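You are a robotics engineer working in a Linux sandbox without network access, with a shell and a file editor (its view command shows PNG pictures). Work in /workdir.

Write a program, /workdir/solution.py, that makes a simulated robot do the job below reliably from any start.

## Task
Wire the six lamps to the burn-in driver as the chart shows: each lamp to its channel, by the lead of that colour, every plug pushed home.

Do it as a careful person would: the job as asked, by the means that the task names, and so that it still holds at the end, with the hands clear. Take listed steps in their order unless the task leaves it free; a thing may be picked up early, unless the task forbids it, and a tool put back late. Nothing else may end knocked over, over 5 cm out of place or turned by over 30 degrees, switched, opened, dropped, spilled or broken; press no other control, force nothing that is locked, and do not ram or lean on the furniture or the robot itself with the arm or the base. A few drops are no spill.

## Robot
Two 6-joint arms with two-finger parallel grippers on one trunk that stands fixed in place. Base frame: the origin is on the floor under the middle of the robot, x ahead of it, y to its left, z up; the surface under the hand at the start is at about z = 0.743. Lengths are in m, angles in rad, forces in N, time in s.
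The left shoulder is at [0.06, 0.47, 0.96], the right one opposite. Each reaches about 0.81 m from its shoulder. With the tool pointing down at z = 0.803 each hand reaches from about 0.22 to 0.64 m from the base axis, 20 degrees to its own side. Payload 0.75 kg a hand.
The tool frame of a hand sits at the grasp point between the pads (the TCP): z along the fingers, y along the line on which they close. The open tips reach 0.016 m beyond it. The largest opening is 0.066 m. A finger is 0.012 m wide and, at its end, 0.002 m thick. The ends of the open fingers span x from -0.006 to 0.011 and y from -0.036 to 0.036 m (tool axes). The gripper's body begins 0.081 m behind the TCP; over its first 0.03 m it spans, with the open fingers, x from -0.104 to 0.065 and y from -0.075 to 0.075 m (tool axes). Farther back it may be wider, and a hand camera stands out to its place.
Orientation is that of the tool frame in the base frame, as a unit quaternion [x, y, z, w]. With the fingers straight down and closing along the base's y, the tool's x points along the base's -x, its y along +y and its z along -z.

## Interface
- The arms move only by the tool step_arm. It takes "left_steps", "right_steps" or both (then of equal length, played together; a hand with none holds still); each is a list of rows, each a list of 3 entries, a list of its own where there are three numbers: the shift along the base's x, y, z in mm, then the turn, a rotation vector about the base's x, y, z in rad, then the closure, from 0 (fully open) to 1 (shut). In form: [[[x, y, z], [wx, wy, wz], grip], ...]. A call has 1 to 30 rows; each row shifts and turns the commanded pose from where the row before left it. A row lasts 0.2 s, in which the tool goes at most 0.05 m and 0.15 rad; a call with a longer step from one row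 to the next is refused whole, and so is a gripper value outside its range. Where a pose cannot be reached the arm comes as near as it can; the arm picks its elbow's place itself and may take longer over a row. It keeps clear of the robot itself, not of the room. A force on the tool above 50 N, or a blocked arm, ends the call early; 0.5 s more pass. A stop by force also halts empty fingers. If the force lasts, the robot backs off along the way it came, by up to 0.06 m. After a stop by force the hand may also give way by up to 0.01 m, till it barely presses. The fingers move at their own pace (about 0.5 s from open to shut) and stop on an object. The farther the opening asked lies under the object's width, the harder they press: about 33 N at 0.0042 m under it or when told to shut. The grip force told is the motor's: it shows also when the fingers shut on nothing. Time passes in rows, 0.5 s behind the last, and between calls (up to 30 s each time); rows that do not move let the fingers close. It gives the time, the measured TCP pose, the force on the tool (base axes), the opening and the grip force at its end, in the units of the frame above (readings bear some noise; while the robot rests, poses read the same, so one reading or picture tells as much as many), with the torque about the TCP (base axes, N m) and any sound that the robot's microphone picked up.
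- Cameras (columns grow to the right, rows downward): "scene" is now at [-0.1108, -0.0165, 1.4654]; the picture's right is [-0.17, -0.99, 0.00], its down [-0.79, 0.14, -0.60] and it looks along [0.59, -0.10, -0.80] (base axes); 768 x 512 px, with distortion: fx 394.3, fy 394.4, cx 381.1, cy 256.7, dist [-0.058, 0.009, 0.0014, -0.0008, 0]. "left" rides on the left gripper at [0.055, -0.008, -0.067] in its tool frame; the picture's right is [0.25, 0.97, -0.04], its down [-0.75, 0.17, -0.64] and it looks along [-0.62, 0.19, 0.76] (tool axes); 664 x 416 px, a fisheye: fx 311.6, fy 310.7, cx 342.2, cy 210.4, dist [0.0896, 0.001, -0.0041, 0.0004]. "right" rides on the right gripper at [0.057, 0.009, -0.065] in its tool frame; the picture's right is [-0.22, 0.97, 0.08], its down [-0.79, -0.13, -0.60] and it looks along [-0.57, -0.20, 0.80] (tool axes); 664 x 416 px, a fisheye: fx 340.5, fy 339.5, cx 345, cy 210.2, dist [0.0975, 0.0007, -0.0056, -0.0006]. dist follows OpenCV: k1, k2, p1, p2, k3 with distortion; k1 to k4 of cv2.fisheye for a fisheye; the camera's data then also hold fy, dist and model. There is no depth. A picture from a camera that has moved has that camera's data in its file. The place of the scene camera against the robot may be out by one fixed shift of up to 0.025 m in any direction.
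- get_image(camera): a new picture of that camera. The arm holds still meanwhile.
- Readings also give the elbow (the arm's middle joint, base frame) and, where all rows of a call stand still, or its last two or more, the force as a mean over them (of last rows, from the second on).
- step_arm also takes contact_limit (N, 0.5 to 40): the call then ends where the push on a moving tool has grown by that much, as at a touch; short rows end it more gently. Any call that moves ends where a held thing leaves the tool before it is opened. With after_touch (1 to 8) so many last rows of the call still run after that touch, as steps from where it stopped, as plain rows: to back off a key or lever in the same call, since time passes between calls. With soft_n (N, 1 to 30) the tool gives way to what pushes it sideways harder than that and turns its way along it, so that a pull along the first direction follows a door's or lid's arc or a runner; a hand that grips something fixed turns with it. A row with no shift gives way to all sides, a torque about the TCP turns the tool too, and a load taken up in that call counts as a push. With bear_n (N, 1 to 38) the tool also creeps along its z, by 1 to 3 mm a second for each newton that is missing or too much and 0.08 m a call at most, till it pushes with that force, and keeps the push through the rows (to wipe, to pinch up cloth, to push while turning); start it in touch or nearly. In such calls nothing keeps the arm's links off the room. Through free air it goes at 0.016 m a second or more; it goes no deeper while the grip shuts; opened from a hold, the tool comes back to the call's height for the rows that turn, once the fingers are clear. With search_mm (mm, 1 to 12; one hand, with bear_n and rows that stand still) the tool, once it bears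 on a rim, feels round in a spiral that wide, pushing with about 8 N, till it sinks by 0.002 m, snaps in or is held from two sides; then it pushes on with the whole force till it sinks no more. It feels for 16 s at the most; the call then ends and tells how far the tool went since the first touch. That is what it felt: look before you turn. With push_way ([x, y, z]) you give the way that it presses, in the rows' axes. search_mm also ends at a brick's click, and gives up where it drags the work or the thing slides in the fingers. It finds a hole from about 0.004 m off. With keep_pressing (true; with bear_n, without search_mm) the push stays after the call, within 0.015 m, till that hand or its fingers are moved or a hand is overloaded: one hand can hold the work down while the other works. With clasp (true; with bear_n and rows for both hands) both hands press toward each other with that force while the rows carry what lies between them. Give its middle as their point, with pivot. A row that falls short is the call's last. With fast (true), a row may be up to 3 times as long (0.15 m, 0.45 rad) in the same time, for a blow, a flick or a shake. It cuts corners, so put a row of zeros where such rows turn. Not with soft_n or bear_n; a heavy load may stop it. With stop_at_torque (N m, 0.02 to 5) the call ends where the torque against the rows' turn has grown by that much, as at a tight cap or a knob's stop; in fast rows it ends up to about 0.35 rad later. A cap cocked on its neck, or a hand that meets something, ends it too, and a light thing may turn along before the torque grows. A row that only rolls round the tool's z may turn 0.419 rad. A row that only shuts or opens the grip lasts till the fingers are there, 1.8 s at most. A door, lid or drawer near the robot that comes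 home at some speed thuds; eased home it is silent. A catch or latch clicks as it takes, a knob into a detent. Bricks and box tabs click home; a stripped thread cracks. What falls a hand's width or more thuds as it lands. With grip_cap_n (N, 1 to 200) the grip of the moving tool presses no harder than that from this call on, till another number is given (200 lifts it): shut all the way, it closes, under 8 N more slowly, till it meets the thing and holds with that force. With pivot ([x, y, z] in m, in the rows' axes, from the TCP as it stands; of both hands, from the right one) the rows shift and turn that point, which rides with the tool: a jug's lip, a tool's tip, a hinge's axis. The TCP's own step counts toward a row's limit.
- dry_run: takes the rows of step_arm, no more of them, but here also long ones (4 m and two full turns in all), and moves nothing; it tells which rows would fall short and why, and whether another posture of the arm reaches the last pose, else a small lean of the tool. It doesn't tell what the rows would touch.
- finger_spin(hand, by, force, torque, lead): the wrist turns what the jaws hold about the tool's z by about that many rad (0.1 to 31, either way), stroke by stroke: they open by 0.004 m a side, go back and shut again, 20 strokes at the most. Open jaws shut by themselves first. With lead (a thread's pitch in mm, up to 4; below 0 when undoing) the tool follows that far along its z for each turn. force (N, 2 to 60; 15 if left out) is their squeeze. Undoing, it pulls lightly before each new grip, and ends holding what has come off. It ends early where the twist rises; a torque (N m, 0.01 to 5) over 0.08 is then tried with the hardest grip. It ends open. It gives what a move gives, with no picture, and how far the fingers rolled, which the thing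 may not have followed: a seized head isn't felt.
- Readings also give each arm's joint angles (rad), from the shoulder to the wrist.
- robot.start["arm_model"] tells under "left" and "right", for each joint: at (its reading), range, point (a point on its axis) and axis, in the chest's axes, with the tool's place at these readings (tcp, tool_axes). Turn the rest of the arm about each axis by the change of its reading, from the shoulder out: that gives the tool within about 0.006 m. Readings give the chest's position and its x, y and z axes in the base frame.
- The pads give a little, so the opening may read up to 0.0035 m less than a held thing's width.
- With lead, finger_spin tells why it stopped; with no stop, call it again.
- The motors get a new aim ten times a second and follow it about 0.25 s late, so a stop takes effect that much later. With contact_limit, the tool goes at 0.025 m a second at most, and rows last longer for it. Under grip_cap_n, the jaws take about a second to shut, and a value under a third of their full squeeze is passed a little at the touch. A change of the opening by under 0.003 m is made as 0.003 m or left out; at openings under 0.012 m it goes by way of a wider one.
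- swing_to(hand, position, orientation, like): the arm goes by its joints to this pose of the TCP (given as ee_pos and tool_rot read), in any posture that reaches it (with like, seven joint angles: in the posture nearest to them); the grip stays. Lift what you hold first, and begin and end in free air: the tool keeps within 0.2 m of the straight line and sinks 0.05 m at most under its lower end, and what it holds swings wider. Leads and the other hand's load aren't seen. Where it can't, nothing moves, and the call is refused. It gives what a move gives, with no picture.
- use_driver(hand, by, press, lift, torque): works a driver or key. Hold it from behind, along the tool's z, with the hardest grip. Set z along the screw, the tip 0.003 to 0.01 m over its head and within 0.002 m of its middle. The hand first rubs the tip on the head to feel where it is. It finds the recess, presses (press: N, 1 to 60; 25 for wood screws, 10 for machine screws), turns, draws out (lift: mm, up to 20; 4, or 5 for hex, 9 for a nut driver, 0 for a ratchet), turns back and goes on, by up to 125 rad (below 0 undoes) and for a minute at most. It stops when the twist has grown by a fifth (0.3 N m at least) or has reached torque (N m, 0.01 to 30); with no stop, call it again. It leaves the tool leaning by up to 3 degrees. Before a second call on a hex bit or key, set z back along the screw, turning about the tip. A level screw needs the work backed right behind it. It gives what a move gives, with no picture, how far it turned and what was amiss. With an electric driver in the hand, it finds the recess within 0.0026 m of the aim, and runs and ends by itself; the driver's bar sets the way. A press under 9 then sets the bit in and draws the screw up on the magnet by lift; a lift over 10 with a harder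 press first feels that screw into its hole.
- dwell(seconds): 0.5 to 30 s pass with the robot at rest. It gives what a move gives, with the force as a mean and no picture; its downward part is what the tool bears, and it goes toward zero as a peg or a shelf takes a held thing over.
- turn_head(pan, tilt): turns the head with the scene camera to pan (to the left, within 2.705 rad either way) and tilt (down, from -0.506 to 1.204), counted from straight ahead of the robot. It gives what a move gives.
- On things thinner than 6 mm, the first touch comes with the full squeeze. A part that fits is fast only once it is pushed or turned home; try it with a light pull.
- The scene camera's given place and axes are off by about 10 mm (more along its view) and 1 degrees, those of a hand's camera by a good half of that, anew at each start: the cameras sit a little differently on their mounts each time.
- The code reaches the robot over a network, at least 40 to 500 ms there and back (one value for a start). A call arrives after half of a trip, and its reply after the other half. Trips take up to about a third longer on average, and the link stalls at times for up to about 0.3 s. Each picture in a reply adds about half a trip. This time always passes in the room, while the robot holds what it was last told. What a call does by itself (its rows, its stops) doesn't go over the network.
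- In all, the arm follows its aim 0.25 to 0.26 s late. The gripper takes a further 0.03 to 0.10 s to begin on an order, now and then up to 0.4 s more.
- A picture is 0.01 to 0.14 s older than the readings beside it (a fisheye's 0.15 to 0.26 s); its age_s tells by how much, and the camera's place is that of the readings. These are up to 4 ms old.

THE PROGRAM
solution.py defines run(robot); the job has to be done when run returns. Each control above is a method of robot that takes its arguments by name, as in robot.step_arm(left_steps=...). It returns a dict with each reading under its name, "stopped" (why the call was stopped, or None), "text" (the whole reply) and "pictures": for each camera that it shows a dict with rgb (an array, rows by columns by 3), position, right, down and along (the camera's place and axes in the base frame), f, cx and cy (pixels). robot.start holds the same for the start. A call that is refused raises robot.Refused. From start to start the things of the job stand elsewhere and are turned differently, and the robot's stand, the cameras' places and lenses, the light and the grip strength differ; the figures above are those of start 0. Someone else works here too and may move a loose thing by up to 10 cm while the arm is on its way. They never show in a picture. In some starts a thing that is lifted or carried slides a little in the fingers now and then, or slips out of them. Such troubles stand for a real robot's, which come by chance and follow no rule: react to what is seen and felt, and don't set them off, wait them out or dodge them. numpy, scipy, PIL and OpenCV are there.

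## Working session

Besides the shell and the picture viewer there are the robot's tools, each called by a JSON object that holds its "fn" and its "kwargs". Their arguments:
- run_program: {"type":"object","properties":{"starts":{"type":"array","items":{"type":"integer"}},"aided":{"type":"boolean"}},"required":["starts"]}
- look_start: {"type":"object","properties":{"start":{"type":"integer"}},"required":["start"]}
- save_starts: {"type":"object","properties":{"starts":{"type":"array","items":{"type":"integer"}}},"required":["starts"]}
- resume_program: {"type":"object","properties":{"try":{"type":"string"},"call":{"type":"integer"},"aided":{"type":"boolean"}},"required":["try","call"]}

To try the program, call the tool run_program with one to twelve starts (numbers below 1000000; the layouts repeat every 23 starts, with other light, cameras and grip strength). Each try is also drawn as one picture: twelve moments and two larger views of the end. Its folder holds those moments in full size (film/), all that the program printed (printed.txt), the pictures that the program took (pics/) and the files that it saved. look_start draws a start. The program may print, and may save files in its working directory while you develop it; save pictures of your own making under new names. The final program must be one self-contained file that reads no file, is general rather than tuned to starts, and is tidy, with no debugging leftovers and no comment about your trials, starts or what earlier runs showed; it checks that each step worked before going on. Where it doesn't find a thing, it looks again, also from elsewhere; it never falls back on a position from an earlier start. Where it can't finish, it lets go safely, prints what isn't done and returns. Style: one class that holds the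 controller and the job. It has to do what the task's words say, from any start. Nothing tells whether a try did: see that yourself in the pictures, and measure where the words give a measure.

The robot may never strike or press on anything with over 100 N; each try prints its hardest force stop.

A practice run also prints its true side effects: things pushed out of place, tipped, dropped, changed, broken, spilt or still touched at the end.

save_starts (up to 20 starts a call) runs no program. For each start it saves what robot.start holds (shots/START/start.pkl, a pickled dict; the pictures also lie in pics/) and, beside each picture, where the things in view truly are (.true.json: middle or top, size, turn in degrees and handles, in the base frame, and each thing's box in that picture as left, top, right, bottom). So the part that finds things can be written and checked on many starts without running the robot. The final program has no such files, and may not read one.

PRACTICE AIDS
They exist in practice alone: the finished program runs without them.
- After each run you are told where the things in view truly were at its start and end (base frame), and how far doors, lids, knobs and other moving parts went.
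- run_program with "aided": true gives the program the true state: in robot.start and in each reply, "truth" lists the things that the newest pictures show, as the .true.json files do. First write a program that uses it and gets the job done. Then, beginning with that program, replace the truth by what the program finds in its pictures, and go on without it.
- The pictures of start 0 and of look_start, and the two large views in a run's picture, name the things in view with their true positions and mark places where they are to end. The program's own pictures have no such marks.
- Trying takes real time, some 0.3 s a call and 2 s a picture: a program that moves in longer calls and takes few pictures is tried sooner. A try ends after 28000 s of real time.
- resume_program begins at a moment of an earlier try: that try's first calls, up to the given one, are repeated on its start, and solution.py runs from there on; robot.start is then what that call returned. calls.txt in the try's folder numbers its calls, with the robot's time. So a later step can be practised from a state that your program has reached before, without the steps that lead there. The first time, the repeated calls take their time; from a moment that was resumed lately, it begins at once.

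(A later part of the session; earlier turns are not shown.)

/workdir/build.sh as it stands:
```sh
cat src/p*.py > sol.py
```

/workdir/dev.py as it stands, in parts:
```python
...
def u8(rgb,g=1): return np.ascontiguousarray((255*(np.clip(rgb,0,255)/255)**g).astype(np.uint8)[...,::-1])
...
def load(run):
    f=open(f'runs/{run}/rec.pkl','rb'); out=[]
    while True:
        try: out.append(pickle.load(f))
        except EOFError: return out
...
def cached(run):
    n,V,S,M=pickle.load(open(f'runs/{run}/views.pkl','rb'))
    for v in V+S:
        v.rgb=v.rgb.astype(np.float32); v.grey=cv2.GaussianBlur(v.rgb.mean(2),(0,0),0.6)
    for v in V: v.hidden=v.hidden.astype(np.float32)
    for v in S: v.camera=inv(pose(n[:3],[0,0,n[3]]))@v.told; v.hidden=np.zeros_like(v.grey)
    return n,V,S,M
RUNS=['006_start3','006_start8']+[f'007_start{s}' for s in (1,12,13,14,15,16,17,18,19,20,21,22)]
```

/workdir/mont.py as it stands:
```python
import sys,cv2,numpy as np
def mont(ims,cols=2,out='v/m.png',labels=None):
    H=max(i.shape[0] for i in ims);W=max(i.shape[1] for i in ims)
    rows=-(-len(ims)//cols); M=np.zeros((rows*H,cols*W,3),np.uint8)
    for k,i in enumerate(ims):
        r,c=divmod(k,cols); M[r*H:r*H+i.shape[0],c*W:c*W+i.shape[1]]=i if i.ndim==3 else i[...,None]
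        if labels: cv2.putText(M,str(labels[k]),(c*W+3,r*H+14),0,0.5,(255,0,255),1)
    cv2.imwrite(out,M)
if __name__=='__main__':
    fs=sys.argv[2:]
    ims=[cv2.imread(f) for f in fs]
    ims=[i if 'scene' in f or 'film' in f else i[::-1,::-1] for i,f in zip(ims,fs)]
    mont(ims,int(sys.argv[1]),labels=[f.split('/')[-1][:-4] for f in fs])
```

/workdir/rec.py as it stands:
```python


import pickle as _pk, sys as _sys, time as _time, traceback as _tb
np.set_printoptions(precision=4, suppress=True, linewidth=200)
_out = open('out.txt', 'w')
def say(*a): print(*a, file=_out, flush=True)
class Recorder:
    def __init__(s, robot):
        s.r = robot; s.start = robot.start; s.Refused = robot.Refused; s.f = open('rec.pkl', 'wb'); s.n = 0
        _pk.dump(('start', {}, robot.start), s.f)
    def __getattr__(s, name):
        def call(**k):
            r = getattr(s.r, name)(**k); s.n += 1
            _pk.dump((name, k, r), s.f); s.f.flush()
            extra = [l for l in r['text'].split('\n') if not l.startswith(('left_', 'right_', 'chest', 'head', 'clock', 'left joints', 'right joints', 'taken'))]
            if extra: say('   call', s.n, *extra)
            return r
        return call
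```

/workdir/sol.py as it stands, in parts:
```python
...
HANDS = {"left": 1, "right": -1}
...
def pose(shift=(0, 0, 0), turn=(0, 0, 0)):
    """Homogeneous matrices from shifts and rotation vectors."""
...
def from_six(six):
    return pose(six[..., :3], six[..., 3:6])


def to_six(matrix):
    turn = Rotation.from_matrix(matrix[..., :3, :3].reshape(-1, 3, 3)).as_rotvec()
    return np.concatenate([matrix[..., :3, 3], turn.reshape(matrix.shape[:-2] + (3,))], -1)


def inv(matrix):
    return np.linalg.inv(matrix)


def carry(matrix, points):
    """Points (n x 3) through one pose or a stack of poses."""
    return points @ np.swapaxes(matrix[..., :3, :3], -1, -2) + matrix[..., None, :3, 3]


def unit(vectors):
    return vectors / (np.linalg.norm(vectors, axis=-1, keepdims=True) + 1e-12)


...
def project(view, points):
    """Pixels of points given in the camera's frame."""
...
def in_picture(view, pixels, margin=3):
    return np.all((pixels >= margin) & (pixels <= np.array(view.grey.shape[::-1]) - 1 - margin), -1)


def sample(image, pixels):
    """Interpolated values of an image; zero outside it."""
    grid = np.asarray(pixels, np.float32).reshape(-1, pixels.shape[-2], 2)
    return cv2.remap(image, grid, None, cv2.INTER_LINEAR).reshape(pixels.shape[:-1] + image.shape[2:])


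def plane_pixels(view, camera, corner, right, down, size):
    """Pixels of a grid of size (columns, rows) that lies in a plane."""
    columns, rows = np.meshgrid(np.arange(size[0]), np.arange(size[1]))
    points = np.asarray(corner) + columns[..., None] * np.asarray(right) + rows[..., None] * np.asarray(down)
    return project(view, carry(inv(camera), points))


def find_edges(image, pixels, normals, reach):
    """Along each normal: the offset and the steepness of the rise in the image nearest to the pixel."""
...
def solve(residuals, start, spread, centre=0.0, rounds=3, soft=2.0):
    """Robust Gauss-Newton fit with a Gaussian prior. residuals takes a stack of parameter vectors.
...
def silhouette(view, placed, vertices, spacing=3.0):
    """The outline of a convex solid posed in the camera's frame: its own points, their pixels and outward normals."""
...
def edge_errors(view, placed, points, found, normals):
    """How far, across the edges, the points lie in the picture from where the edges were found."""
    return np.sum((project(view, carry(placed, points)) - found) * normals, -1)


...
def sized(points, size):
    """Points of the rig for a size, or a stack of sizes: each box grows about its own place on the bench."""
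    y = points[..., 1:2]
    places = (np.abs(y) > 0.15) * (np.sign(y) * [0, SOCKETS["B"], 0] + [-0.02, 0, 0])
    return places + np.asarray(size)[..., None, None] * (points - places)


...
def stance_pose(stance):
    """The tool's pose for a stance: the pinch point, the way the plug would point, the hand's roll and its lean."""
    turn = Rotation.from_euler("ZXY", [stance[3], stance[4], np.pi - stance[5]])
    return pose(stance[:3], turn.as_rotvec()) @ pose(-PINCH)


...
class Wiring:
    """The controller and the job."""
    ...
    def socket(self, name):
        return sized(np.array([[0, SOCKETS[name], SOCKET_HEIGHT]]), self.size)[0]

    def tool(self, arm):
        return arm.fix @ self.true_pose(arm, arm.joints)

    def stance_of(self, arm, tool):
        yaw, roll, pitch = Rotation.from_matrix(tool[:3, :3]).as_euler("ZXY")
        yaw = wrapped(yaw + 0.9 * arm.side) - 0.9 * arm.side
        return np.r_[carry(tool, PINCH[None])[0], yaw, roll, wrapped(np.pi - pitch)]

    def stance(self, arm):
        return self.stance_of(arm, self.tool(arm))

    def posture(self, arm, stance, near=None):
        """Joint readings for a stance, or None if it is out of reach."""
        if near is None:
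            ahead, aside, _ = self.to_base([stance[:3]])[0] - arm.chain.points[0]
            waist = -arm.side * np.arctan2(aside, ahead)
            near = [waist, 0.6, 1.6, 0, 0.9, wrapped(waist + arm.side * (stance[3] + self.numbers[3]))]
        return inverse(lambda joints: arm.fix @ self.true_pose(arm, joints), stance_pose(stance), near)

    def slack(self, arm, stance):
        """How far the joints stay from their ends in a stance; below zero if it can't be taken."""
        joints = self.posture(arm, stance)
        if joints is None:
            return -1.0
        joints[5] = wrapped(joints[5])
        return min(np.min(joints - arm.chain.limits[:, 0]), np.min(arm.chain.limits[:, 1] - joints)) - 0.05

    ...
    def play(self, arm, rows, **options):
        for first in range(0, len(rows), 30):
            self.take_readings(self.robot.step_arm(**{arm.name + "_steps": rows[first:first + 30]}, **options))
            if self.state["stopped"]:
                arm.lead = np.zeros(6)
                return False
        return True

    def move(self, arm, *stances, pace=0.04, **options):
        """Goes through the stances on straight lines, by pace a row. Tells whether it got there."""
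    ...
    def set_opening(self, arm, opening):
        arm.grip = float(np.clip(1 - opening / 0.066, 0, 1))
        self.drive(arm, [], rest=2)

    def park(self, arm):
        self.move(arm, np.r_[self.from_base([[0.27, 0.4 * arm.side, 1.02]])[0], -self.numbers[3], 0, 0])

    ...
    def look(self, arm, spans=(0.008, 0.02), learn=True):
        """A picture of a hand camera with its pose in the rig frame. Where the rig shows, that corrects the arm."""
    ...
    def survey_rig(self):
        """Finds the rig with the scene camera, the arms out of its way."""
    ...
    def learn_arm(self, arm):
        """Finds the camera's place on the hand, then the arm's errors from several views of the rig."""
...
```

View /workdir/v/m.png

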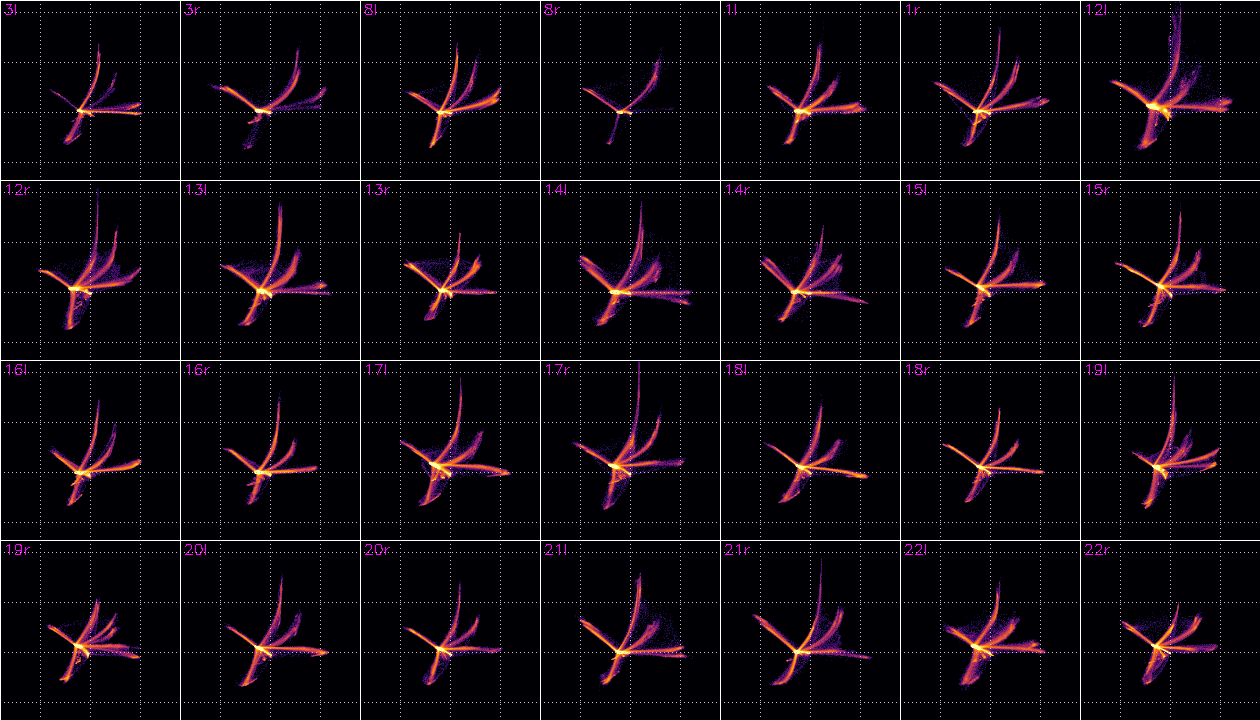

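```bash
cd /workdir && cat >> src/p0_head.py <<'EOF'

# A plug in its own frame: x runs from the middle of the body to the pin.
PLUG_HALF = np.array([0.013, 0.0064, 0.0064])
PIN_TIP, BOOT_END = 0.023, -0.0245
COLOURS = {"red": (0.66, 0.18, 0.16), "orange": (0.57, 0.31, 0.12), "yellow": (0.49, 0.41, 0.10),
           "green": (0.17, 0.52, 0.31), "blue": (0.15, 0.27, 0.58), "white": (0.333, 0.333, 0.333)}
EOF
cat > src/p5_plug.py <<'EOF'


# ---------------------------------------------------------------- the plugs

def ramp(values, low, high):
    return np.clip((values - low) / (high - low), 0, 1)


def bench_map(view, image, height=PLUG_HALF[2]):
    """An image of the view as seen from above: rows run from the rig's front to the robot, columns to the right."""
    return sample(image, plane_pixels(view, view.camera, [*MAP_CORNER, height], [0, -MAP_STEP, 0], [-MAP_STEP, 0, 0], MAP_SIZE))


def sort_colours(view, white):
    """Gives the view, for each lead colour, a soft mask and an image of how much of that colour's light there is."""
    rgb = cv2.GaussianBlur(view.rgb / np.float32(white), (0, 0), 0.6)
    on_bench = bench_map(view, np.dstack([rgb, 1 - view.hidden]))[::3, ::3].reshape(-1, 4)
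    greenish = on_bench[(on_bench[:, 3] > 0.99) & (on_bench[:, 1] > 1.1 * on_bench[:, 0] + 3), :3]
    bench = np.median(greenish, 0) if len(greenish) else np.float32([70, 105, 100])
    total = rgb.sum(2)
    excess = rgb - total[..., None] * (bench / bench.sum())
    ways = np.float32(list(COLOURS.values())) - bench / bench.sum()
    along = excess @ unit(ways).T
    shares = along / np.linalg.norm(ways, axis=1) / (total[..., None] + 0.1 * bench.sum())
    nearest = np.argmax(along[..., :5], 2)
    view.masks = {name: ramp(shares[..., i], 0.3, 0.55) * (nearest == i) for i, name in enumerate(COLOURS)}
    view.lights = {name: np.ascontiguousarray(along[..., i]) for i, name in enumerate(COLOURS)}
    tint = np.linalg.norm(rgb / (total[..., None] + 1) - 1 / 3, axis=2) / np.linalg.norm(ways[5])
    view.masks["white"] = ramp(tint, 0.75, 0.45) * ramp(rgb[..., 0] / bench[0], 1.0, 1.35)
    view.lights["white"] = np.ascontiguousarray(rgb[..., 0])


def plug_solids(size):
    """The body, a box with rounded edges, and the boot, a cone."""
    ways = unit(np.mgrid[-3:4:2, -3:4:2, -3:4:2].reshape(3, -1).T ** 3.0)
    body = np.sign(ways) * (PLUG_HALF - 0.002) + 0.00206 * ways
    angles = np.arange(16) * np.pi / 8
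    boot = np.vstack([np.c_[np.full(16, x), radius * np.cos(angles), radius * np.sin(angles)]
                      for x, radius in ((-PLUG_HALF[0], 0.0044), (BOOT_END, 0.0029))])
    return body * size, boot * size


def plug_outline(view, placed, size, count=60):
    """The outline of body and boot together, without the cable's end: own points, pixels and outward normals."""
    spacing = 0.08 / count * view.focal[0] / np.linalg.norm(placed[:3, 3])
    parts = [silhouette(view, placed, solid, spacing) for solid in plug_solids(size)]
    kept = []
    for (points, pixels, normals), (_, other, _) in zip(parts, parts[::-1]):
        other = np.float32(other)
        apart = np.array([cv2.pointPolygonTest(other, tuple(pixel), True) for pixel in pixels]) < -0.5 * spacing
        keep = apart & (points[:, 0] > (BOOT_END + 0.0003) * size)
        kept.append((points[keep], pixels[keep], normals[keep]))
    return [np.vstack(part) for part in zip(*kept)]


def match_plug(view, colour, camera, plugs, shifts, size):
    """Of the plug poses, each tried with all the shifts, the one that the mask fits best, and how well (up to 1)."""
    best = (-1, plugs[0])
    mask, to_camera = np.dstack([view.masks[colour], np.ones_like(view.hidden)]) * (1 - view.hidden[..., None]), inv(camera)
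    for plug in plugs:
        placed = to_camera @ plug
        points, _, normals = plug_outline(view, placed, size, 30)
        across = normals * max(0.0013 * view.focal[0] / np.linalg.norm(placed[:3, 3]), 0.9)
        pixels = project(view, carry(placed, points) + (shifts @ to_camera[:3, :3].T)[:, None])
        inner, outer = sample(mask, pixels - across), sample(mask, pixels + across)
        seen = inner[..., 1] * outer[..., 1]
        scores = np.sum((inner - outer)[..., 0] * seen, 1) / np.maximum(seen.sum(1), 0.6 * len(points))
        if scores.max() > best[0]:
            best = (scores.max(), pose(shifts[np.argmax(scores)]) @ plug)
    return best


def fit_plug(view, colour, camera, plug, spread, size):
    """Refines a plug's pose on its edges; spread is the doubt of the given pose, in the plug's own frame."""
    x, darkness = np.zeros(6), -view.lights[colour]
    per_mm = view.focal[0] / np.linalg.norm((plug - camera)[:3, 3]) / 1000
    for reach in np.maximum(np.array([2.5, 1.8, 1.2, 0.8, 0.6]) * per_mm, 1.5):
        points, pixels, normals = plug_outline(view, inv(camera) @ plug @ from_six(x), size)
        offsets, steepness = find_edges(darkness, pixels, normals, reach)
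        found = pixels + offsets[:, None] * normals
        keep = (sample(1 - view.hidden, found) > 0.9) & (sample(view.masks[colour], found - 1.5 * normals) > 0.3)
        keep &= steepness > 0.3 * np.percentile(steepness, 80)
        if keep.sum() < 10:
            break

        def residuals(xs):
            return edge_errors(view, inv(camera) @ plug @ from_six(xs), points[keep], found[keep], normals[keep]) * 2 / reach

        x = solve(residuals, x, spread, soft=0.6, rounds=2)[0]
    return match_plug(view, colour, camera, [plug @ from_six(x)], np.zeros((1, 3)), size)


def find_plugs(view, colour, size, near=None, within=np.inf):
    """The plugs of a colour that lie on the bench in this view, the best match first."""
    solid = bench_map(view, view.masks[colour] * (1 - view.hidden)) > 0.5
    solid[:3] = False
    depth = cv2.distanceTransform(cv2.morphologyEx(np.uint8(solid), cv2.MORPH_CLOSE, np.ones((3, 3))), cv2.DIST_L2, 5)
    shifts = np.mgrid[-5:6, -5:6, 0:1].reshape(3, -1).T * 0.0015
    found = []
    for _ in range(24):
        _, thickness, _, (column, row) = cv2.minMaxLoc(depth)
        if thickness * MAP_STEP < 0.0045:
            break
        cv2.circle(depth, (column, row), round(0.009 / MAP_STEP), 0, -1)
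        spot = np.r_[MAP_CORNER - np.array([row, column]) * MAP_STEP, PLUG_HALF[2] * size]
        if near is not None and np.linalg.norm(spot[:2] - near[:2]) > within:
            continue
        turned = pose(spot, np.arange(24)[:, None] * [0, 0, np.pi / 12])
        score, plug = match_plug(view, colour, view.camera, turned, shifts, size)
        if score > 0.35:
            score, plug = fit_plug(view, colour, view.camera, plug, [0.003, 0.003, 0.002, 0.1, 0.05, 0.2], size)
            found.append(SimpleNamespace(colour=colour, pose=plug, place=plug[:3, 3], score=score))
    plugs = []
    for plug in sorted(found, key=lambda plug: -plug.score):
        if plug.score > 0.5 and all(np.linalg.norm((plug.place - other.place) @ other.pose[:3, :2] / PLUG_HALF[:2]) > 1.7
                                    for other in plugs):
            plugs.append(plug)
    return plugs
EOF
cat >> src/p0_head.py <<'EOF'
MAP_CORNER, MAP_STEP, MAP_SIZE = np.array([0, 0.62]), 0.0015, (850, 310)  # the bench as seen from above
EOF
sh build.sh; cat >> dev.py <<'EOF'
def white_of(W,size):
    P=sized(np.array([[0,s*y,0.018] for s in (1,-1) for y in np.linspace(.18,.37,30)]),size); wh=[]
    for v in W:
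        px=project(v,carry(inv(v.camera),P)); ok=in_picture(v,px)&(sample(v.hidden,px)<.5); wh.append(sample(v.rgb,px)[ok])
    wh=np.vstack(wh); return np.median(wh/wh[:,1:2],0)
def draw_plugs(im,v,plugs,size,camera=None,flip=True,k=1):
    camera=v.camera if camera is None else camera
    im=cv2.resize(im,None,fx=k,fy=k,interpolation=cv2.INTER_CUBIC)
    if flip: im=np.ascontiguousarray(im[::-1,::-1])
    f=lambda p:(np.array(im.shape[1::-1])-1-((p+.5)*k-.5)) if flip else (p+.5)*k-.5
    for p in plugs:
        _,px,_=plug_outline(v,inv(camera)@p.pose,size)
        for q in f(px): cv2.circle(im,tuple(int(round(t)) for t in q),0,(255,0,255),-1)
        t=f(project(v,carry(inv(camera)@p.pose,np.array([[PIN_TIP*size,0,0]])))[0]).round().astype(int)
        cv2.circle(im,tuple(map(int,t)),1,(255,255,0),-1); cv2.putText(im,'%s%d'%(p.colour[0],p.score*100),(int(t[0])+2,int(t[1])-3),0,0.35,(255,255,255),1)
    return im
EOF
cat > t16.py <<'EOF'
from dev import *
ims=[]
for run,idx in (('007_start22',[6,7,15]),('007_start15',[6,8,17])):
    n,V,S,M=cached(run)
    for i in idx:
        v=V[i]; t=time.time(); sort_colours(v,white_of([w for w in V if w.hand==v.hand],n[4])); t1=time.time()
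        P=[p for c in COLOURS for p in find_plugs(v,c,n[4])]; print(t1-t,time.time()-t1,[round(p.place[2]*1000,1) for p in P])
        ims.append(draw_plugs(u8(v.rgb),v,P,n[4]))
mont(ims,2)
EOF
python3 t16.py | sed 's/np.float64//g'
```

```text
0.07537078857421875 1.1522760391235352 [(4.3), (5.3), (4.7), (6.4), (6.3), (4.7), (5.0), (5.8), (5.9), (5.6)]
0.04961538314819336 0.9156322479248047 [(4.7), (4.7), (4.4), (6.4), (4.1), (4.1), (5.5), (5.8), (6.3)]
0.04546403884887695 0.6182944774627686 [(5.5), (5.3), (5.5), (4.8)]
0.03850531578063965 0.8289244174957275 [(4.5), (4.9), (5.5), (5.5), (5.2), (5.6), (5.1), (5.3)]
0.040232181549072266 0.8647973537445068 [(4.7), (4.6), (5.8), (3.0), (4.5), (4.3), (8.0), (5.3), (6.7), (5.0), (6.0)]
0.036652565002441406 0.9975056648254395 [(4.8), (4.6), (5.8), (3.3), (5.6), (4.5), (5.0), (4.7), (6.7), (6.0)]
```

View /workdir/v/m.png

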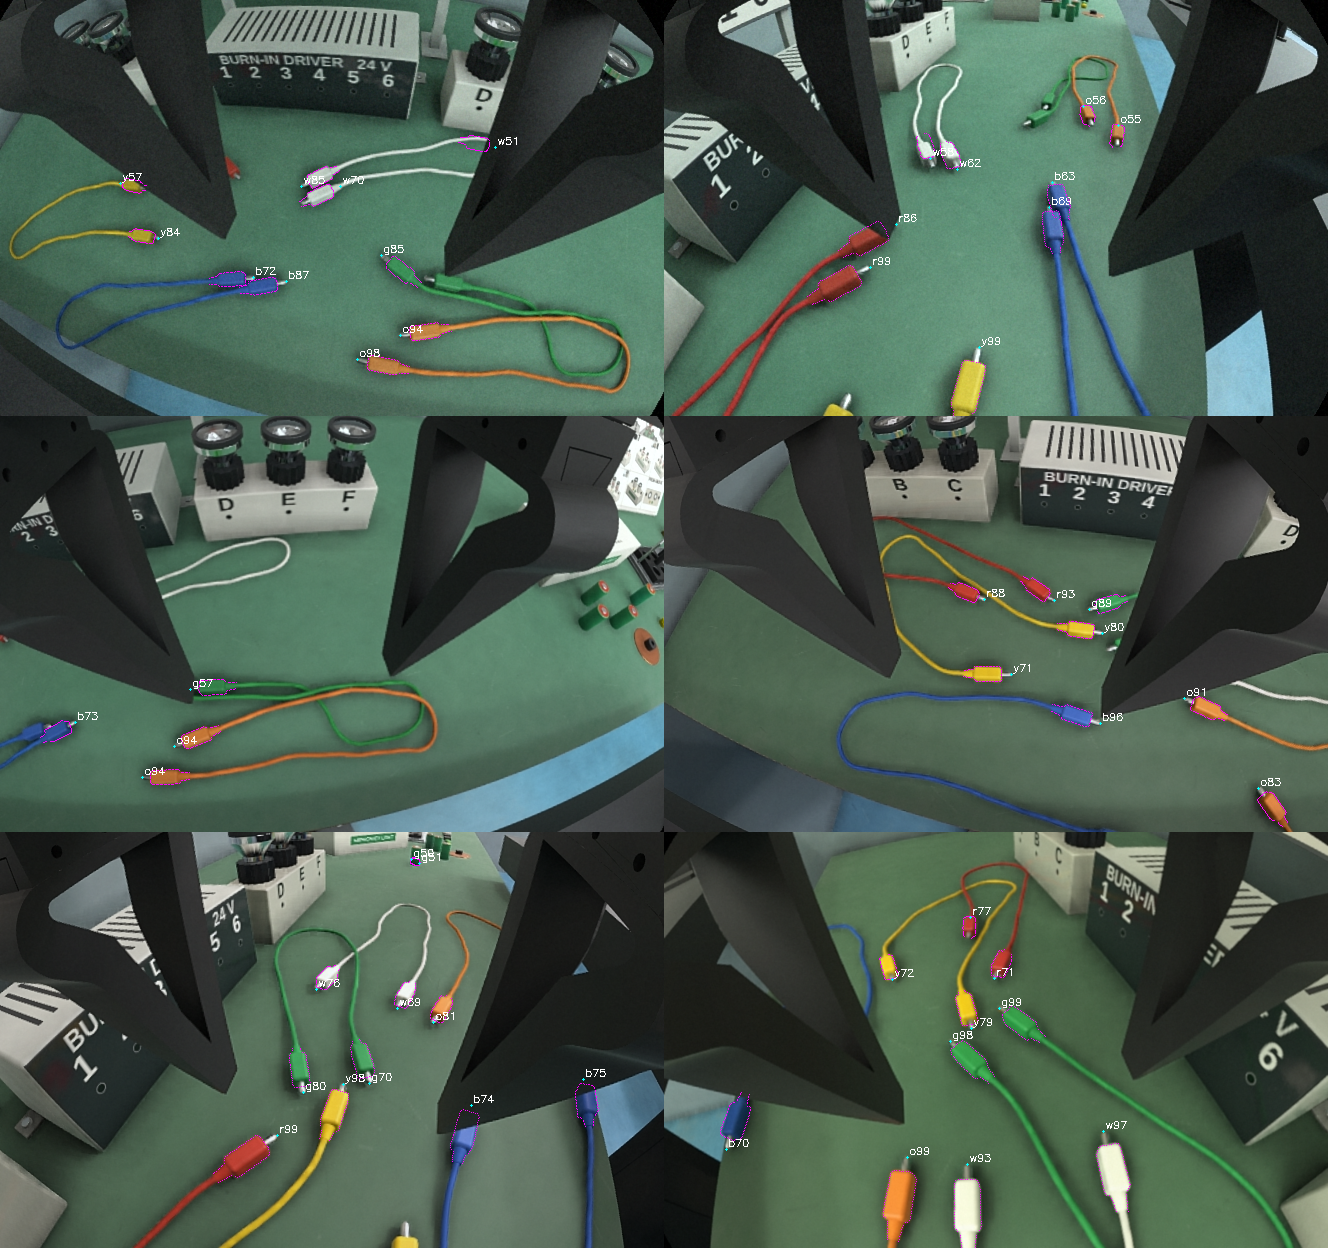

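```bash
cd /workdir && cat > t17.py <<'EOF'
from dev import *
import sol
from scipy.optimize import least_squares
D=[]
for run in RUNS:
    n,V,S,M=cached(run); wh={h:white_of([w for w in V if w.hand==h],n[4]) for h in HANDS}
    for v in V:
        if v.camera[2,3]>0.2 or not v.sighting or v.sighting.marks<90: continue
        sort_colours(v,wh[v.hand])
        for c in COLOURS:
            for p in find_plugs(v,c,n[4],v.camera[:3,3],0.14):
                d=np.linalg.norm(p.place-v.camera[:3,3])
                if p.score>0.9 and d<0.21:
                    pts,px,nr=plug_outline(v,inv(v.camera)@p.pose,n[4],120)
                    if sample(1-v.hidden,px).min()<.9: continue
                    o,st=find_edges(-v.lights[c],px,nr,2)
                    D.append((run,c,d,n[4],SimpleNamespace(dist=v.dist,fisheye=True,focal=v.focal,centre=v.centre),v.camera,p.pose,pts,px+o[:,None]*nr,nr))
pickle.dump(D,open('D.pkl','wb')); print(len(D))
EOF
python3 t17.py; cat > t18.py <<'EOF'
from dev import *
from scipy.optimize import least_squares
D=pickle.load(open('D.pkl','rb'))
def shape(pts,size,g):
    p=pts/size; boot=(p[:,0]<-PLUG_HALF[0]-1e-4)
    core=PLUG_HALF-0.002; k=np.clip(p/core,-1,1); w=(p-k*core)/0.002
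    b=k*(core+np.array([g[0],g[1],g[1]])-g[2])+w*(0.002+g[2])
    t=(p[:,0]+PLUG_HALF[0])/(BOOT_END+PLUG_HALF[0]); q=p.copy(); q[:,1:]+=unit(p[:,1:])*(g[3]*(1-t)+g[4]*t)[:,None]
    return np.where(boot[:,None],q,b)*size
for zs in (0.0007,):
  g=np.zeros(6); X=np.zeros((len(D),6))
  for it in range(4):
    A=np.zeros((6,6)); B=np.zeros(6); Z=[];R=[]
    for m,(run,c,d,size,v,cam,P,pts,f,nr) in enumerate(D):
        def res(x,g,zs=zs):
            T=P@from_six(x); return np.r_[(edge_errors(v,inv(cam)@T,shape(pts,size,g),f,nr)+g[5]*1000)/0.6,(T[2,3]-(PLUG_HALF[2]+g[1])*size)/zs,T[2,:2]/0.02]
        r=least_squares(lambda x:res(x,g),X[m],loss='soft_l1',x_scale=[1e-3]*3+[.05]*3); X[m]=r.x
        w=(1+r.fun**2)**-.25; Jx=np.array([(res(r.x+1e-6*e,g)-r.fun)/1e-6 for e in np.eye(6)]).T*w[:,None]
        Jg=np.array([(res(r.x,g+1e-6*e)-r.fun)/1e-6 for e in np.eye(6)]).T*w[:,None]; Jg-=Jx@np.linalg.lstsq(Jx,Jg,rcond=None)[0]
        A+=Jg.T@Jg; B+=Jg.T@(r.fun*w); R.append(np.median(np.abs(r.fun))*.6)
        if it==3:
            r=least_squares(lambda x:res(x,g,1),X[m],loss='soft_l1',x_scale=[1e-3]*3+[.05]*3); Z.append((c,run,r.fun[-3]/d*100))
    g-=np.linalg.solve(A,B); print(g*1000,np.mean(R))
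  for c in COLOURS: z=np.array([t[2] for t in Z if t[0]==c]); print(c,len(z),z.mean().round(2),z.std().round(2))
  print([float(np.mean([t[2] for t in Z if t[1]==r]).round(2)) for r in RUNS])
EOF
python3 t18.py
```

```text
91
[ 0.184 -0.256  0.643 -0.02  -0.4    0.182] 0.1474104264982151
[-0.027 -0.425  0.418 -0.125 -0.562  0.517] 0.15191983191085257
[-0.079 -0.471  0.362 -0.159 -0.605  0.606] 0.14664433784046732
[-0.094 -0.485  0.346 -0.172 -0.619  0.635] 0.14593075707009426
red 27 0.08 0.85
orange 4 -0.57 1.17
yellow 12 -0.36 0.74
green 16 -1.13 1.03
blue 4 0.18 0.78
white 28 0.54 0.88
[0.07, 0.35, -0.36, -0.24, -0.4, -0.96, -0.05, -0.71, 0.3, -0.32, 0.95, -0.47, 0.28, 0.41]
```

```bash
cd /workdir && python3 - <<'EOF'
p='src/p0_head.py'; s=open(p).read()
s=s.replace("PLUG_HALF = np.array([0.013, 0.0064, 0.0064])","PLUG_HALF = np.array([0.0129, 0.00595, 0.00595])").replace("PIN_TIP, BOOT_END = 0.023, -0.0245","PIN_TIP, BOOT_END, PLUG_HEIGHT = 0.023, -0.0245, 0.0064\nBLOOM = 0.6  # pixels by which a plug looks wider than it is")
open(p,'w').write(s)
p='src/p5_plug.py'; s=open(p).read()
s=s.replace("(PLUG_HALF - 0.002) + 0.00206 * ways","(PLUG_HALF - 0.00235) + 0.0024 * ways").replace("0.0044), (BOOT_END, 0.0029)","0.0042), (BOOT_END, 0.0024)").replace("PLUG_HALF[2]","PLUG_HEIGHT")
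s=s.replace("found = pixels + offsets[:, None] * normals","found = pixels + (offsets[:, None] - BLOOM) * normals").replace("found - 1.5 * normals","found - normals")
s=s.replace("pixels = project(view, carry(placed, points) + (shifts @ to_camera[:3, :3].T)[:, None])","pixels = project(view, carry(placed, points) + (shifts @ to_camera[:3, :3].T)[:, None]) + BLOOM * normals")
open(p,'w').write(s)
EOF
sh build.sh; cat > e.py <<'EOF'
def white_of(W,size):
    P=sized(np.array([[0,s*y,0.018] for s in (1,-1) for y in np.linspace(.18,.37,30)]),size); wh=[]
    for v in W:
        px=project(v,carry(inv(v.camera),P)); ok=in_picture(v,px)&(sample(v.hidden,px)<.5); wh.append(sample(v.rgb,px)[ok])
    wh=np.vstack(wh); return np.median(wh/wh[:,1:2],0)
def run(robot):
    try: go(robot)
    except Exception: say(_tb.format_exc())
def go(robot):
    np.set_printoptions(formatter={'float':lambda x:'%6.1f'%x})
    R=Recorder(robot); j=Wiring(R)
    j.survey_rig(); a=j.arms[0]; j.learn_arm(a); white=None
    def st(tag): say(R.n,tag,j.stance(a)*1000,'F',np.array(j.state['left_contact_force']),'open',j.state['left_opening'],j.state['left_grasp_force'])
    for colour,sock in (('yellow','C'),('blue','B'),('red','2')):
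        P=[]
        for y in (0.15,0.02):
            j.move(a,[-0.25,y,0.18,0,0,-0.2]); j.set_opening(a,0.066); v=j.look(a)
            if white is None: white=white_of([v],j.size)
            sort_colours(v,white); P+=find_plugs(v,colour,j.size)
        def gs(p): return np.r_[carry(p.pose,np.array([[-0.001,0,0]]))[0],np.arctan2(p.pose[1,0],p.pose[0,0]),0,0.38]
        P=[p for p in P if j.slack(a,gs(p))>0]; p=max(P,key=lambda p:p.score); say(colour,p.score,gs(p)*1000)
        j.move(a,gs(p)+[0,0,0.06,0,0,0]); j.set_opening(a,0.026)
        for h in (0.025,0.0,None):
            v=j.look(a,spans=()); sort_colours(v,white); p=find_plugs(v,colour,j.size,p.place,0.02)[0]; st('over'); say('   plug',round(p.score,2),gs(p)*1000)
            if h is not None: j.move(a,gs(p)+[0,0,h,0,0,0],pace=0.01)
        pre=inv(j.tool(a))@p.pose
        j.set_opening(a,0); st('shut')
        j.move(a,j.stance(a)+[0,0,0.06,0,0,0]); st('lifted')
        nominal=inv(stance_pose([0,0,0,0,0,0.38]))
        def inhand(v,held):
            sort_colours(v,white)
            sh=(np.mgrid[-6:7,-3:4,-2:3].reshape(3,-1).T*0.001)@held[:3,:3].T
            s,h=match_plug(v,colour,a.mount,[held],sh,j.size)
            s,h=fit_plug(v,colour,a.mount,h,[.003,.003,.003,.03,.1,.05],j.size)
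            say('   held',round(s,2),to_six(inv(nominal)@h)*1000); return h
        say('   pre      ',to_six(inv(nominal)@pre)*1000)
        held=inhand(j.look(a),nominal)
        S=j.socket(sock)
        def aim(gap): return j.stance_of(a,pose(S-[gap+PIN_TIP*j.size,0,0])@inv(held))
        def tip(): return (carry(j.tool(a)@held,np.array([[PIN_TIP*j.size,0,0]]))[0]-S)*1000
        j.move(a,aim(0.06)+[0,0,0.03,0,0,0],aim(0.03))
        for gap in (0.015,0.007,0.002):
            held=inhand(j.look(a),held); say('   tip',tip()); j.move(a,aim(gap),pace=0.005); st('near'); say('   tip',tip())
        inhand(j.look(a),held); say('   tip',tip())
        q=a.joints.copy(); dq=(j.posture(a,j.stance(a)+[0.001,0,0,0,0,0],q)-q)
        for k in range(14):
            j.play(a,[[[1.5*np.cos(j.numbers[3]),1.5*np.sin(j.numbers[3]),0],[0,0,0],1]]*2+[[[0,0,0],[0,0,0],1]]*2); st('push'); say('   tip',tip(),'lag',(q+dq*3*(k+1)-a.joints)*1000)
            if k%3==2: inhand(j.look(a,learn=False),held); say('   tip',tip())
            if j.state['stopped'] or np.linalg.norm(j.state['left_contact_force'])>45: break
        j.play(a,[[[-(k+1)*3+14,0,0],[0,0,0],1]]); st('relax')
        j.set_opening(a,0.024); j.look(a); st('open')
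        j.move(a,j.stance(a)+[-0.01,0,0.04,0,0,0]); j.look(a)
        j.move(a,j.stance(a)+[-0.05,0,0.06,0,0,0])
    j.park(a); R.get_image(camera='scene')
EOF
cat sol.py rec.py e.py > solution.py
```

```text
(no output)
```

{"fn": "run_program", "kwargs": {"starts": [12,20]}}

```text
start 12: the program ran to its end; ended at 198 s after 139 calls; force stops 1, the hardest at 57 N; side effects: none; picture: runs/009_start12/film.png
truly, at the start (base frame, m): red lead middle [0.385, 0.306, 0.748]; red plug middle [0.368, 0.155, 0.748], turned 111.0 degrees; red plug middle [0.472, 0.21, 0.748], turned 133.0 degrees; blue lead middle [0.287, 0.175, 0.746]; blue plug middle [0.303, 0.044, 0.748], turned -97.0 degrees; blue plug middle [0.358, 0.056, 0.748], turned 25.0 degrees; yellow lead middle [0.297, 0.338, 0.744]; yellow plug middle [0.246, 0.163, 0.748], turned 80.0 degrees; yellow plug middle [0.346, 0.24, 0.748], turned -94.0 degrees; green lead middle [0.396, -0.056, 0.744]; green plug middle [0.436, 0.084, 0.748], turned 63.0 degrees; green plug middle [0.479, 0.063, 0.748], turned 72.0 degrees; white lead middle [0.451, -0.157, 0.744]; white plug middle [0.437, 0.004, 0.748], turned 106.0 degrees; white plug middle [0.466, -0.04, 0.748], turned -154.0 degrees; orange lead middle [0.324, -0.225, 0.745]
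truly, at the end (base frame, m): red lead middle [0.38, 0.245, 0.749]; red plug middle [0.48, 0.141, 0.748], turned -97.0 degrees; red plug middle [0.483, 0.199, 0.748], turned -13.0 degrees; blue lead middle [0.302, 0.243, 0.747]; blue plug middle [0.434, 0.301, 0.748], turned -18.0 degrees; blue plug middle [0.34, 0.08, 0.748], turned 146.0 degrees; yellow lead middle [0.295, 0.333, 0.744]; yellow plug middle [0.245, 0.165, 0.748], turned 66.0 degrees; yellow plug middle [0.364, 0.223, 0.748], turned 39.0 degrees; green lead middle [0.396, -0.056, 0.744]; green plug middle [0.436, 0.084, 0.748], turned 63.0 degrees; green plug middle [0.479, 0.063, 0.748], turned 72.0 degrees; white lead middle [0.451, -0.157, 0.744]; white plug middle [0.437, 0.004, 0.748], turned 106.0 degrees; white plug middle [0.466, -0.04, 0.748], turned -154.0 degrees; orange lead middle [0.324, -0.225, 0.745]

start 20: the program ran to its end; ended at 181 s after 135 calls; force stops 1, the hardest at 50 N; side effects: none; picture: runs/009_start20/film.png
truly, at the start (base frame, m): red lead middle [0.48, 0.341, 0.735]; red plug middle [0.461, 0.257, 0.738], turned -104.0 degrees; red plug middle [0.464, 0.173, 0.738], turned 90.0 degrees; blue lead middle [0.376, 0.247, 0.735]; blue plug middle [0.336, 0.092, 0.738], turned 177.0 degrees; blue plug middle [0.398, 0.13, 0.738], turned -143.0 degrees; yellow lead middle [0.226, 0.31, 0.733]; yellow plug middle [0.251, 0.182, 0.738], turned -69.0 degrees; yellow plug middle [0.294, 0.181, 0.738], turned -140.0 degrees; green lead middle [0.419, -0.134, 0.735]; green plug middle [0.376, -0.016, 0.738], turned -124.0 degrees; green plug middle [0.412, 0.022, 0.738], turned 91.0 degrees; white lead middle [0.503, -0.177, 0.735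]; white plug middle [0.49, -0.024, 0.738], turned 103.0 degrees; white plug middle [0.539, -0.053, 0.738], turned -14.0 degrees; orange lead middle [0.251, -0.134, 0.731]
truly, at the end (base frame, m): red lead middle [0.481, 0.299, 0.736]; red plug middle [0.527, 0.172, 0.74], turned -39.0 degrees; red plug middle [0.464, 0.172, 0.738], turned 62.0 degrees; blue lead middle [0.361, 0.323, 0.736]; blue plug middle [0.509, 0.353, 0.742], turned 20.0 degrees; blue plug middle [0.384, 0.17, 0.738], turned -96.0 degrees; yellow lead middle [0.322, 0.321, 0.735]; yellow plug middle [0.244, 0.167, 0.738], turned -110.0 degrees; yellow plug middle [0.507, 0.264, 0.742], turned 153.0 degrees; green lead middle [0.419, -0.134, 0.735]; green plug middle [0.376, -0.016, 0.738], turned -124.0 degrees; green plug middle [0.412, 0.022, 0.738], turned 91.0 degrees; white lead middle [0.503, -0.177, 0.735]; white plug middle [0.49, -0.024, 0.738], turned 103.0 degrees; white plug middle [0.539, -0.053, 0.738], turned -14.0 degrees; orange lead middle [0.251, -0.134, 0.731]
```

```bash
cd /workdir && head -75 runs/009_start12/out.txt | cut -c1-150
```

```text
yellow 0.92852086 [-249.7  104.8    4.9 -1686.0    0.0  380.0]
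30 over [-251.8  108.0   67.6 -1696.2  -29.4  370.9] F [  -2.5    1.8    4.5] open 0.0258 0.1
   plug 1.0 [-249.6  106.2    4.2 -1686.7    0.0  380.0]
32 over [-248.9  106.0   29.4 -1691.5   -1.7  385.1] F [   2.5   -1.0    6.6] open 0.0258 0.0
   plug 1.0 [-250.4  107.3    2.9 -1686.9    0.0  380.0]
   call 33 left hand out of reach, approached as far as the arm can: row 4 (row 4: the arm would meet the robot's body; short by 0.003 m and 0.0 rad)
34 over [-250.3  108.2    9.0 -1686.6    3.8  377.2] F [   3.5   -0.4    6.4] open 0.0258 0.0
   plug 0.95 [-251.2  111.0    3.3 -1656.6    0.0  380.0]
35 shut [-250.4  108.1    8.9 -1685.5    3.3  377.5] F [   2.6   -0.9    5.0] open 0.0 25.8
36 lifted [-250.3  107.1   68.3 -1686.1    3.3  375.2] F [   0.4   -0.8  -10.8] open 0.0 25.4
   pre       [  -1.6   -1.2   -5.7   76.3   27.2   28.9]
   held -0.07 [  -6.0   -3.0   -2.0    0.0   -0.0    0.0]
   held 0.0 [ -12.0   -6.0   -4.0    0.0   -0.0    0.0]
   tip [ -38.0   -4.3   -1.3]
40 near [ -25.8  206.3   43.8    2.2   -3.3  377.6] F [ -11.1    5.9    2.6] open 0.0 25.7
   tip [ -14.8    0.2    1.4]
   held 0.0 [ -18.0   -9.0   -6.0    0.0   -0.0    0.0]
   tip [ -21.3   -3.9   -0.8]
42 near [ -12.6  208.9   42.7    0.7   -2.7  373.2] F [ -11.6    5.7    2.6] open 0.0 25.8
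   tip [  -7.6   -0.2   -1.8]
   held 0.0 [ -24.0  -12.0   -8.0    0.0   -0.0    0.0]
   tip [ -13.2   -4.3   -3.2]
44 near [  -6.2  209.5   45.0    4.2    1.8  370.0] F [ -15.8    3.4    8.9] open 0.0 25.9
   tip [  -7.3   -2.6   -1.5]
   held 0.0 [ -30.0  -15.0  -10.0    0.0   -0.0    0.0]
   tip [  -7.6   -2.9   -1.1]
46 push [  -6.4  209.2   45.3    0.0    4.2  366.2] F [ -27.6    6.3   10.0] open 0.0 25.8
   tip [  -7.5   -2.9   -1.2] lag [  -4.3    5.1   -9.5    4.9    1.6   -6.6]
47 push [  -6.2  209.2   45.3    1.4    9.1  359.8] F [ -35.4    8.3   14.2] open 0.0 26.1
   tip [  -7.3   -2.8   -1.3] lag [  -8.7    7.5  -12.1    3.2   -7.6   -8.8]
48 push [  -6.2  209.2   45.1    0.9   12.7  352.9] F [ -41.0    9.6   16.2] open 0.0 25.7
   tip [  -7.4   -2.8   -1.4] lag [ -12.5   10.6  -16.2   -0.8  -14.5   -7.5]
   held 0.0 [ -30.0  -15.0  -10.0    0.0   -0.0    0.0]
   tip [  -7.7   -2.9   -1.1]
   call 50 stops so far: 1, the hardest at 57 N stopped in row 1 (left hand): the force on the tool passed its limit at 57 N (the readings are from af
50 relax [  -7.2  209.9   45.5    7.1   20.3  342.0] F [   0.1   -1.1    3.0] open 0.0 0.0
   call 51 stops so far: 1, the hardest at 57 N
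52 open [  -6.9  210.0   45.0    7.6   20.0  340.3] F [  -1.9    2.2   -1.0] open 0.024 0.0
   call 53 stops so far: 1, the hardest at 57 N
   call 55 stops so far: 1, the hardest at 57 N
   call 56 stops so far: 1, the hardest at 57 N
   call 57 stops so far: 1, the hardest at 57 N
   call 59 stops so far: 1, the hardest at 57 N
   call 60 stops so far: 1, the hardest at 57 N
blue 0.999381 [-207.4  -16.7    5.1 -2063.2    0.0  380.0]
   call 62 stops so far: 1, the hardest at 57 N
   call 63 stops so far: 1, the hardest at 57 N
64 over [-208.8  -14.3   64.8 -2077.0  -37.8  377.7] F [ -10.9   11.3    3.2] open 0.0258 0.0
   plug 1.0 [-203.1  -15.3    5.3 -2049.4    0.0  380.0]
   call 65 stops so far: 1, the hardest at 57 N
66 over [-203.3  -13.3   31.0 -2052.1    1.0  375.2] F [   1.3   -1.4    5.5] open 0.0258 0.1
   plug 1.0 [-203.2  -15.1    4.7 -2048.4    0.0  380.0]
   call 67 stops so far: 1, the hardest at 57 N
68 over [-202.0  -15.6    4.7 -2042.4    6.9  379.5] F [  -5.9    8.4    7.0] open 0.0258 0.1
   plug 1.0 [-203.1  -14.6    4.3 -2050.7    0.0  380.0]
   call 69 stops so far: 1, the hardest at 57 N
69 shut [-201.6  -16.5    5.1 -2043.1   11.1  382.7] F [  -3.7    6.1    5.8] open 0.0117 33.2
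   call 70 stops so far: 1, the hardest at 57 N
70 lifted [-202.3  -16.8   59.1 -2044.0   -5.3  376.2] F [  -0.4   -0.4   -9.6] open 0.0117 32.9
   pre       [   0.6   -1.4   -0.3   36.1   14.0   -8.6]
   held 0.75 [   1.1   -0.7   -0.6   -1.1    6.2   -7.7]
   call 72 stops so far: 1, the hardest at 57 N
   held 0.79 [   0.7   -0.8   -0.5    2.7    6.6  -13.1]
   tip [ -34.1    0.4    9.7]
   call 74 stops so far: 1, the hardest at 57 N
74 near [ -37.9  275.8   38.0    7.1   -2.4  385.2] F [ -10.9    3.3    4.5] open 0.0117 33.2
   tip [ -14.2   -0.1   -1.0]
   held 0.8 [   0.5   -0.8   -0.3    7.2   17.0   -9.8]
   tip [ -14.4   -0.4   -0.9]
   call 76 stops so far: 1, the hardest at 57 N
76 near [ -30.4  275.4   38.1    7.2   -3.0  400.5] F [  -9.4    2.7    5.9] open 0.0117 32.7
   tip [  -6.9   -0.5   -0.5]
   held 0.8 [   0.3   -0.9   -0.2   13.2   18.9   -8.9]
   tip [  -7.0   -0.6   -0.6]
   call 78 stops so far: 1, the hardest at 57 N
```

```bash
cd /workdir && sed -i "s/'taken'))/'taken', 'stops so far'))/" rec.py; f(){ sed 's/stops so far: 1, the hardest at 5. N//' $1 | grep -v '^   call [0-9]* $' | tr -s ' ' | cut -c1-170; }; f runs/009_start12/out.txt | sed -n '/^78 near/,/^red/p' ; echo; f runs/009_start20/out.txt | sed -n '1,/^blue/p' | tail -32
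```

```text
78 near [ -27.2 274.4 37.9 14.6 -17.8 391.6] F [ -16.8 4.6 7.2] open 0.0117 32.9
 tip [ -3.8 -1.3 -0.9]
 held 0.8 [ 0.3 -0.9 -0.2 14.0 19.7 -6.4]
 tip [ -4.1 -1.7 -0.5]
80 push [ -27.7 274.1 35.6 13.2 -13.1 383.2] F [ -19.1 2.7 6.2] open 0.0117 32.6
 tip [ -4.3 -1.7 -3.4] lag [ -4.1 -3.7 -4.4 -0.2 -2.9 -2.0]
81 push [ -27.4 274.0 34.1 11.7 -11.0 376.8] F [ -23.2 2.4 5.5] open 0.0117 33.1
 tip [ -4.1 -1.8 -5.0] lag [ -7.0 -4.0 -9.2 -3.4 -4.5 -0.3]
82 push [ -27.3 273.7 33.2 10.4 -8.7 370.3] F [ -29.4 3.0 5.3] open 0.0117 32.6
 tip [ -3.9 -2.1 -6.1] lag [ -10.5 -2.7 -13.8 -7.2 -8.1 1.4]
 held 0.8 [ 0.2 -0.9 -0.1 16.5 20.0 -4.1]
 tip [ -4.0 -2.3 -6.3]
84 push [ -27.5 273.3 31.0 12.0 -4.4 363.3] F [ -33.9 1.6 7.4] open 0.0117 32.9
 tip [ -4.1 -2.5 -8.5] lag [ -14.8 -4.8 -17.1 -9.3 -13.1 -0.9]
85 push [ -27.0 273.0 27.6 12.3 -1.5 355.1] F [ -37.0 3.6 8.1] open 0.0117 32.4
 tip [ -3.7 -2.8 -12.1] lag [ -18.4 -11.4 -19.6 -7.9 -13.7 -6.3]
86 push [ -26.9 273.0 27.7 10.4 0.3 350.1] F [ -40.2 2.4 9.3] open 0.0117 32.6
 tip [ -3.6 -2.8 -12.1] lag [ -21.4 -6.7 -25.8 -10.8 -17.5 -4.2]
 held 0.8 [ 0.3 -0.8 -0.2 15.7 19.0 -2.0]
 tip [ -3.8 -2.8 -11.6]
88 push [ -27.2 272.6 26.8 12.3 7.8 347.7] F [ -45.2 2.7 9.8] open 0.0117 33.1
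 tip [ -3.9 -3.2 -13.1] lag [ -25.7 -6.4 -30.2 -11.8 -22.0 -6.0]
89 relax [ -27.2 272.5 26.7 16.7 6.5 348.1] F [ -20.6 -6.8 10.1] open 0.0117 32.4
91 open [ -14.3 277.6 29.8 12.3 -8.0 377.2] F [ -4.9 0.3 -2.2] open 0.0238 0.1
red 0.9940354 [-131.0 83.2 5.6 -1675.6 0.0 380.0]

 tip [ -15.3 1.8 -0.2]
 held 0.8 [ 1.2 -0.5 -2.9 7.5 -19.0 -14.4]
 tip [ -14.8 0.8 0.5]
42 near [ -30.9 206.3 39.2 19.6 -12.3 358.1] F [ -16.5 6.7 3.1] open 0.0109 32.1
 tip [ -7.0 0.5 0.4]
 held 0.8 [ 0.6 -0.7 -2.4 11.6 0.8 -8.8]
 tip [ -7.8 0.3 0.5]
44 near [ -26.4 205.6 36.9 10.9 -9.6 375.3] F [ -9.1 1.0 9.1] open 0.0109 32.2
 tip [ -3.0 -0.4 -1.4]
 held 0.8 [ 1.0 -0.5 -2.8 12.9 -11.5 -9.1]
 tip [ -3.1 -0.6 -1.0]
46 push [ -26.4 205.2 37.0 11.6 -12.4 376.1] F [ -25.9 7.2 10.9] open 0.0109 32.4
 tip [ -3.0 -0.8 -1.3] lag [ -3.0 5.5 -12.0 3.7 5.5 -8.1]
47 push [ -26.1 204.7 36.3 15.0 -11.9 371.1] F [ -35.1 10.5 13.9] open 0.0109 31.9
 tip [ -2.7 -1.2 -2.0] lag [ -6.5 7.7 -17.4 3.6 3.0 -14.8]
48 push [ -26.1 204.7 34.4 15.9 -6.6 364.9] F [ -37.1 10.9 12.0] open 0.0109 32.3
 tip [ -2.7 -1.2 -4.1] lag [ -10.6 6.9 -22.7 9.1 -0.4 -23.3]
 held 0.77 [ 0.1 -0.7 -1.4 18.0 -37.2 18.5]
 tip [ -2.9 -1.3 -3.5]
50 push [ -25.9 204.2 32.0 15.9 -3.2 358.3] F [ -38.3 9.7 9.7] open 0.0109 31.9
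 tip [ -2.5 -1.7 -6.6] lag [ -13.8 2.5 -24.6 8.9 -3.8 -26.2]
51 push [ -25.1 204.1 28.7 15.9 -1.0 350.0] F [ -41.6 10.5 10.1] open 0.0109 32.3
 tip [ -1.8 -1.7 -10.2] lag [ -15.4 -3.0 -26.2 6.1 -5.1 -25.7]
52 push [ -23.9 204.1 25.0 14.5 2.0 343.8] F [ -42.9 9.9 7.2] open 0.0109 31.8
 tip [ -0.5 -1.8 -13.9] lag [ -17.0 -9.7 -27.2 7.3 -4.5 -27.1]
 held 0.58 [ -0.1 -0.5 -3.0 11.4 -45.8 62.0]
 tip [ -0.4 -1.5 -14.0]
54 push [ -23.1 204.1 23.5 15.3 4.0 337.1] F [ -45.1 9.6 7.7] open 0.0109 32.5
 tip [ 0.2 -1.7 -15.6] lag [ -19.2 -10.8 -29.7 5.4 -8.2 -27.7]
55 relax [ -22.8 204.3 22.9 21.3 0.7 342.7] F [ -7.4 -3.0 4.3] open 0.0109 32.1
57 open [ -16.6 206.8 23.7 13.4 -2.8 357.5] F [ -6.2 2.7 -3.1] open 0.0239 0.1
blue 0.99753684 [-224.3 2.6 4.5 -2074.5 0.0 380.0]
```

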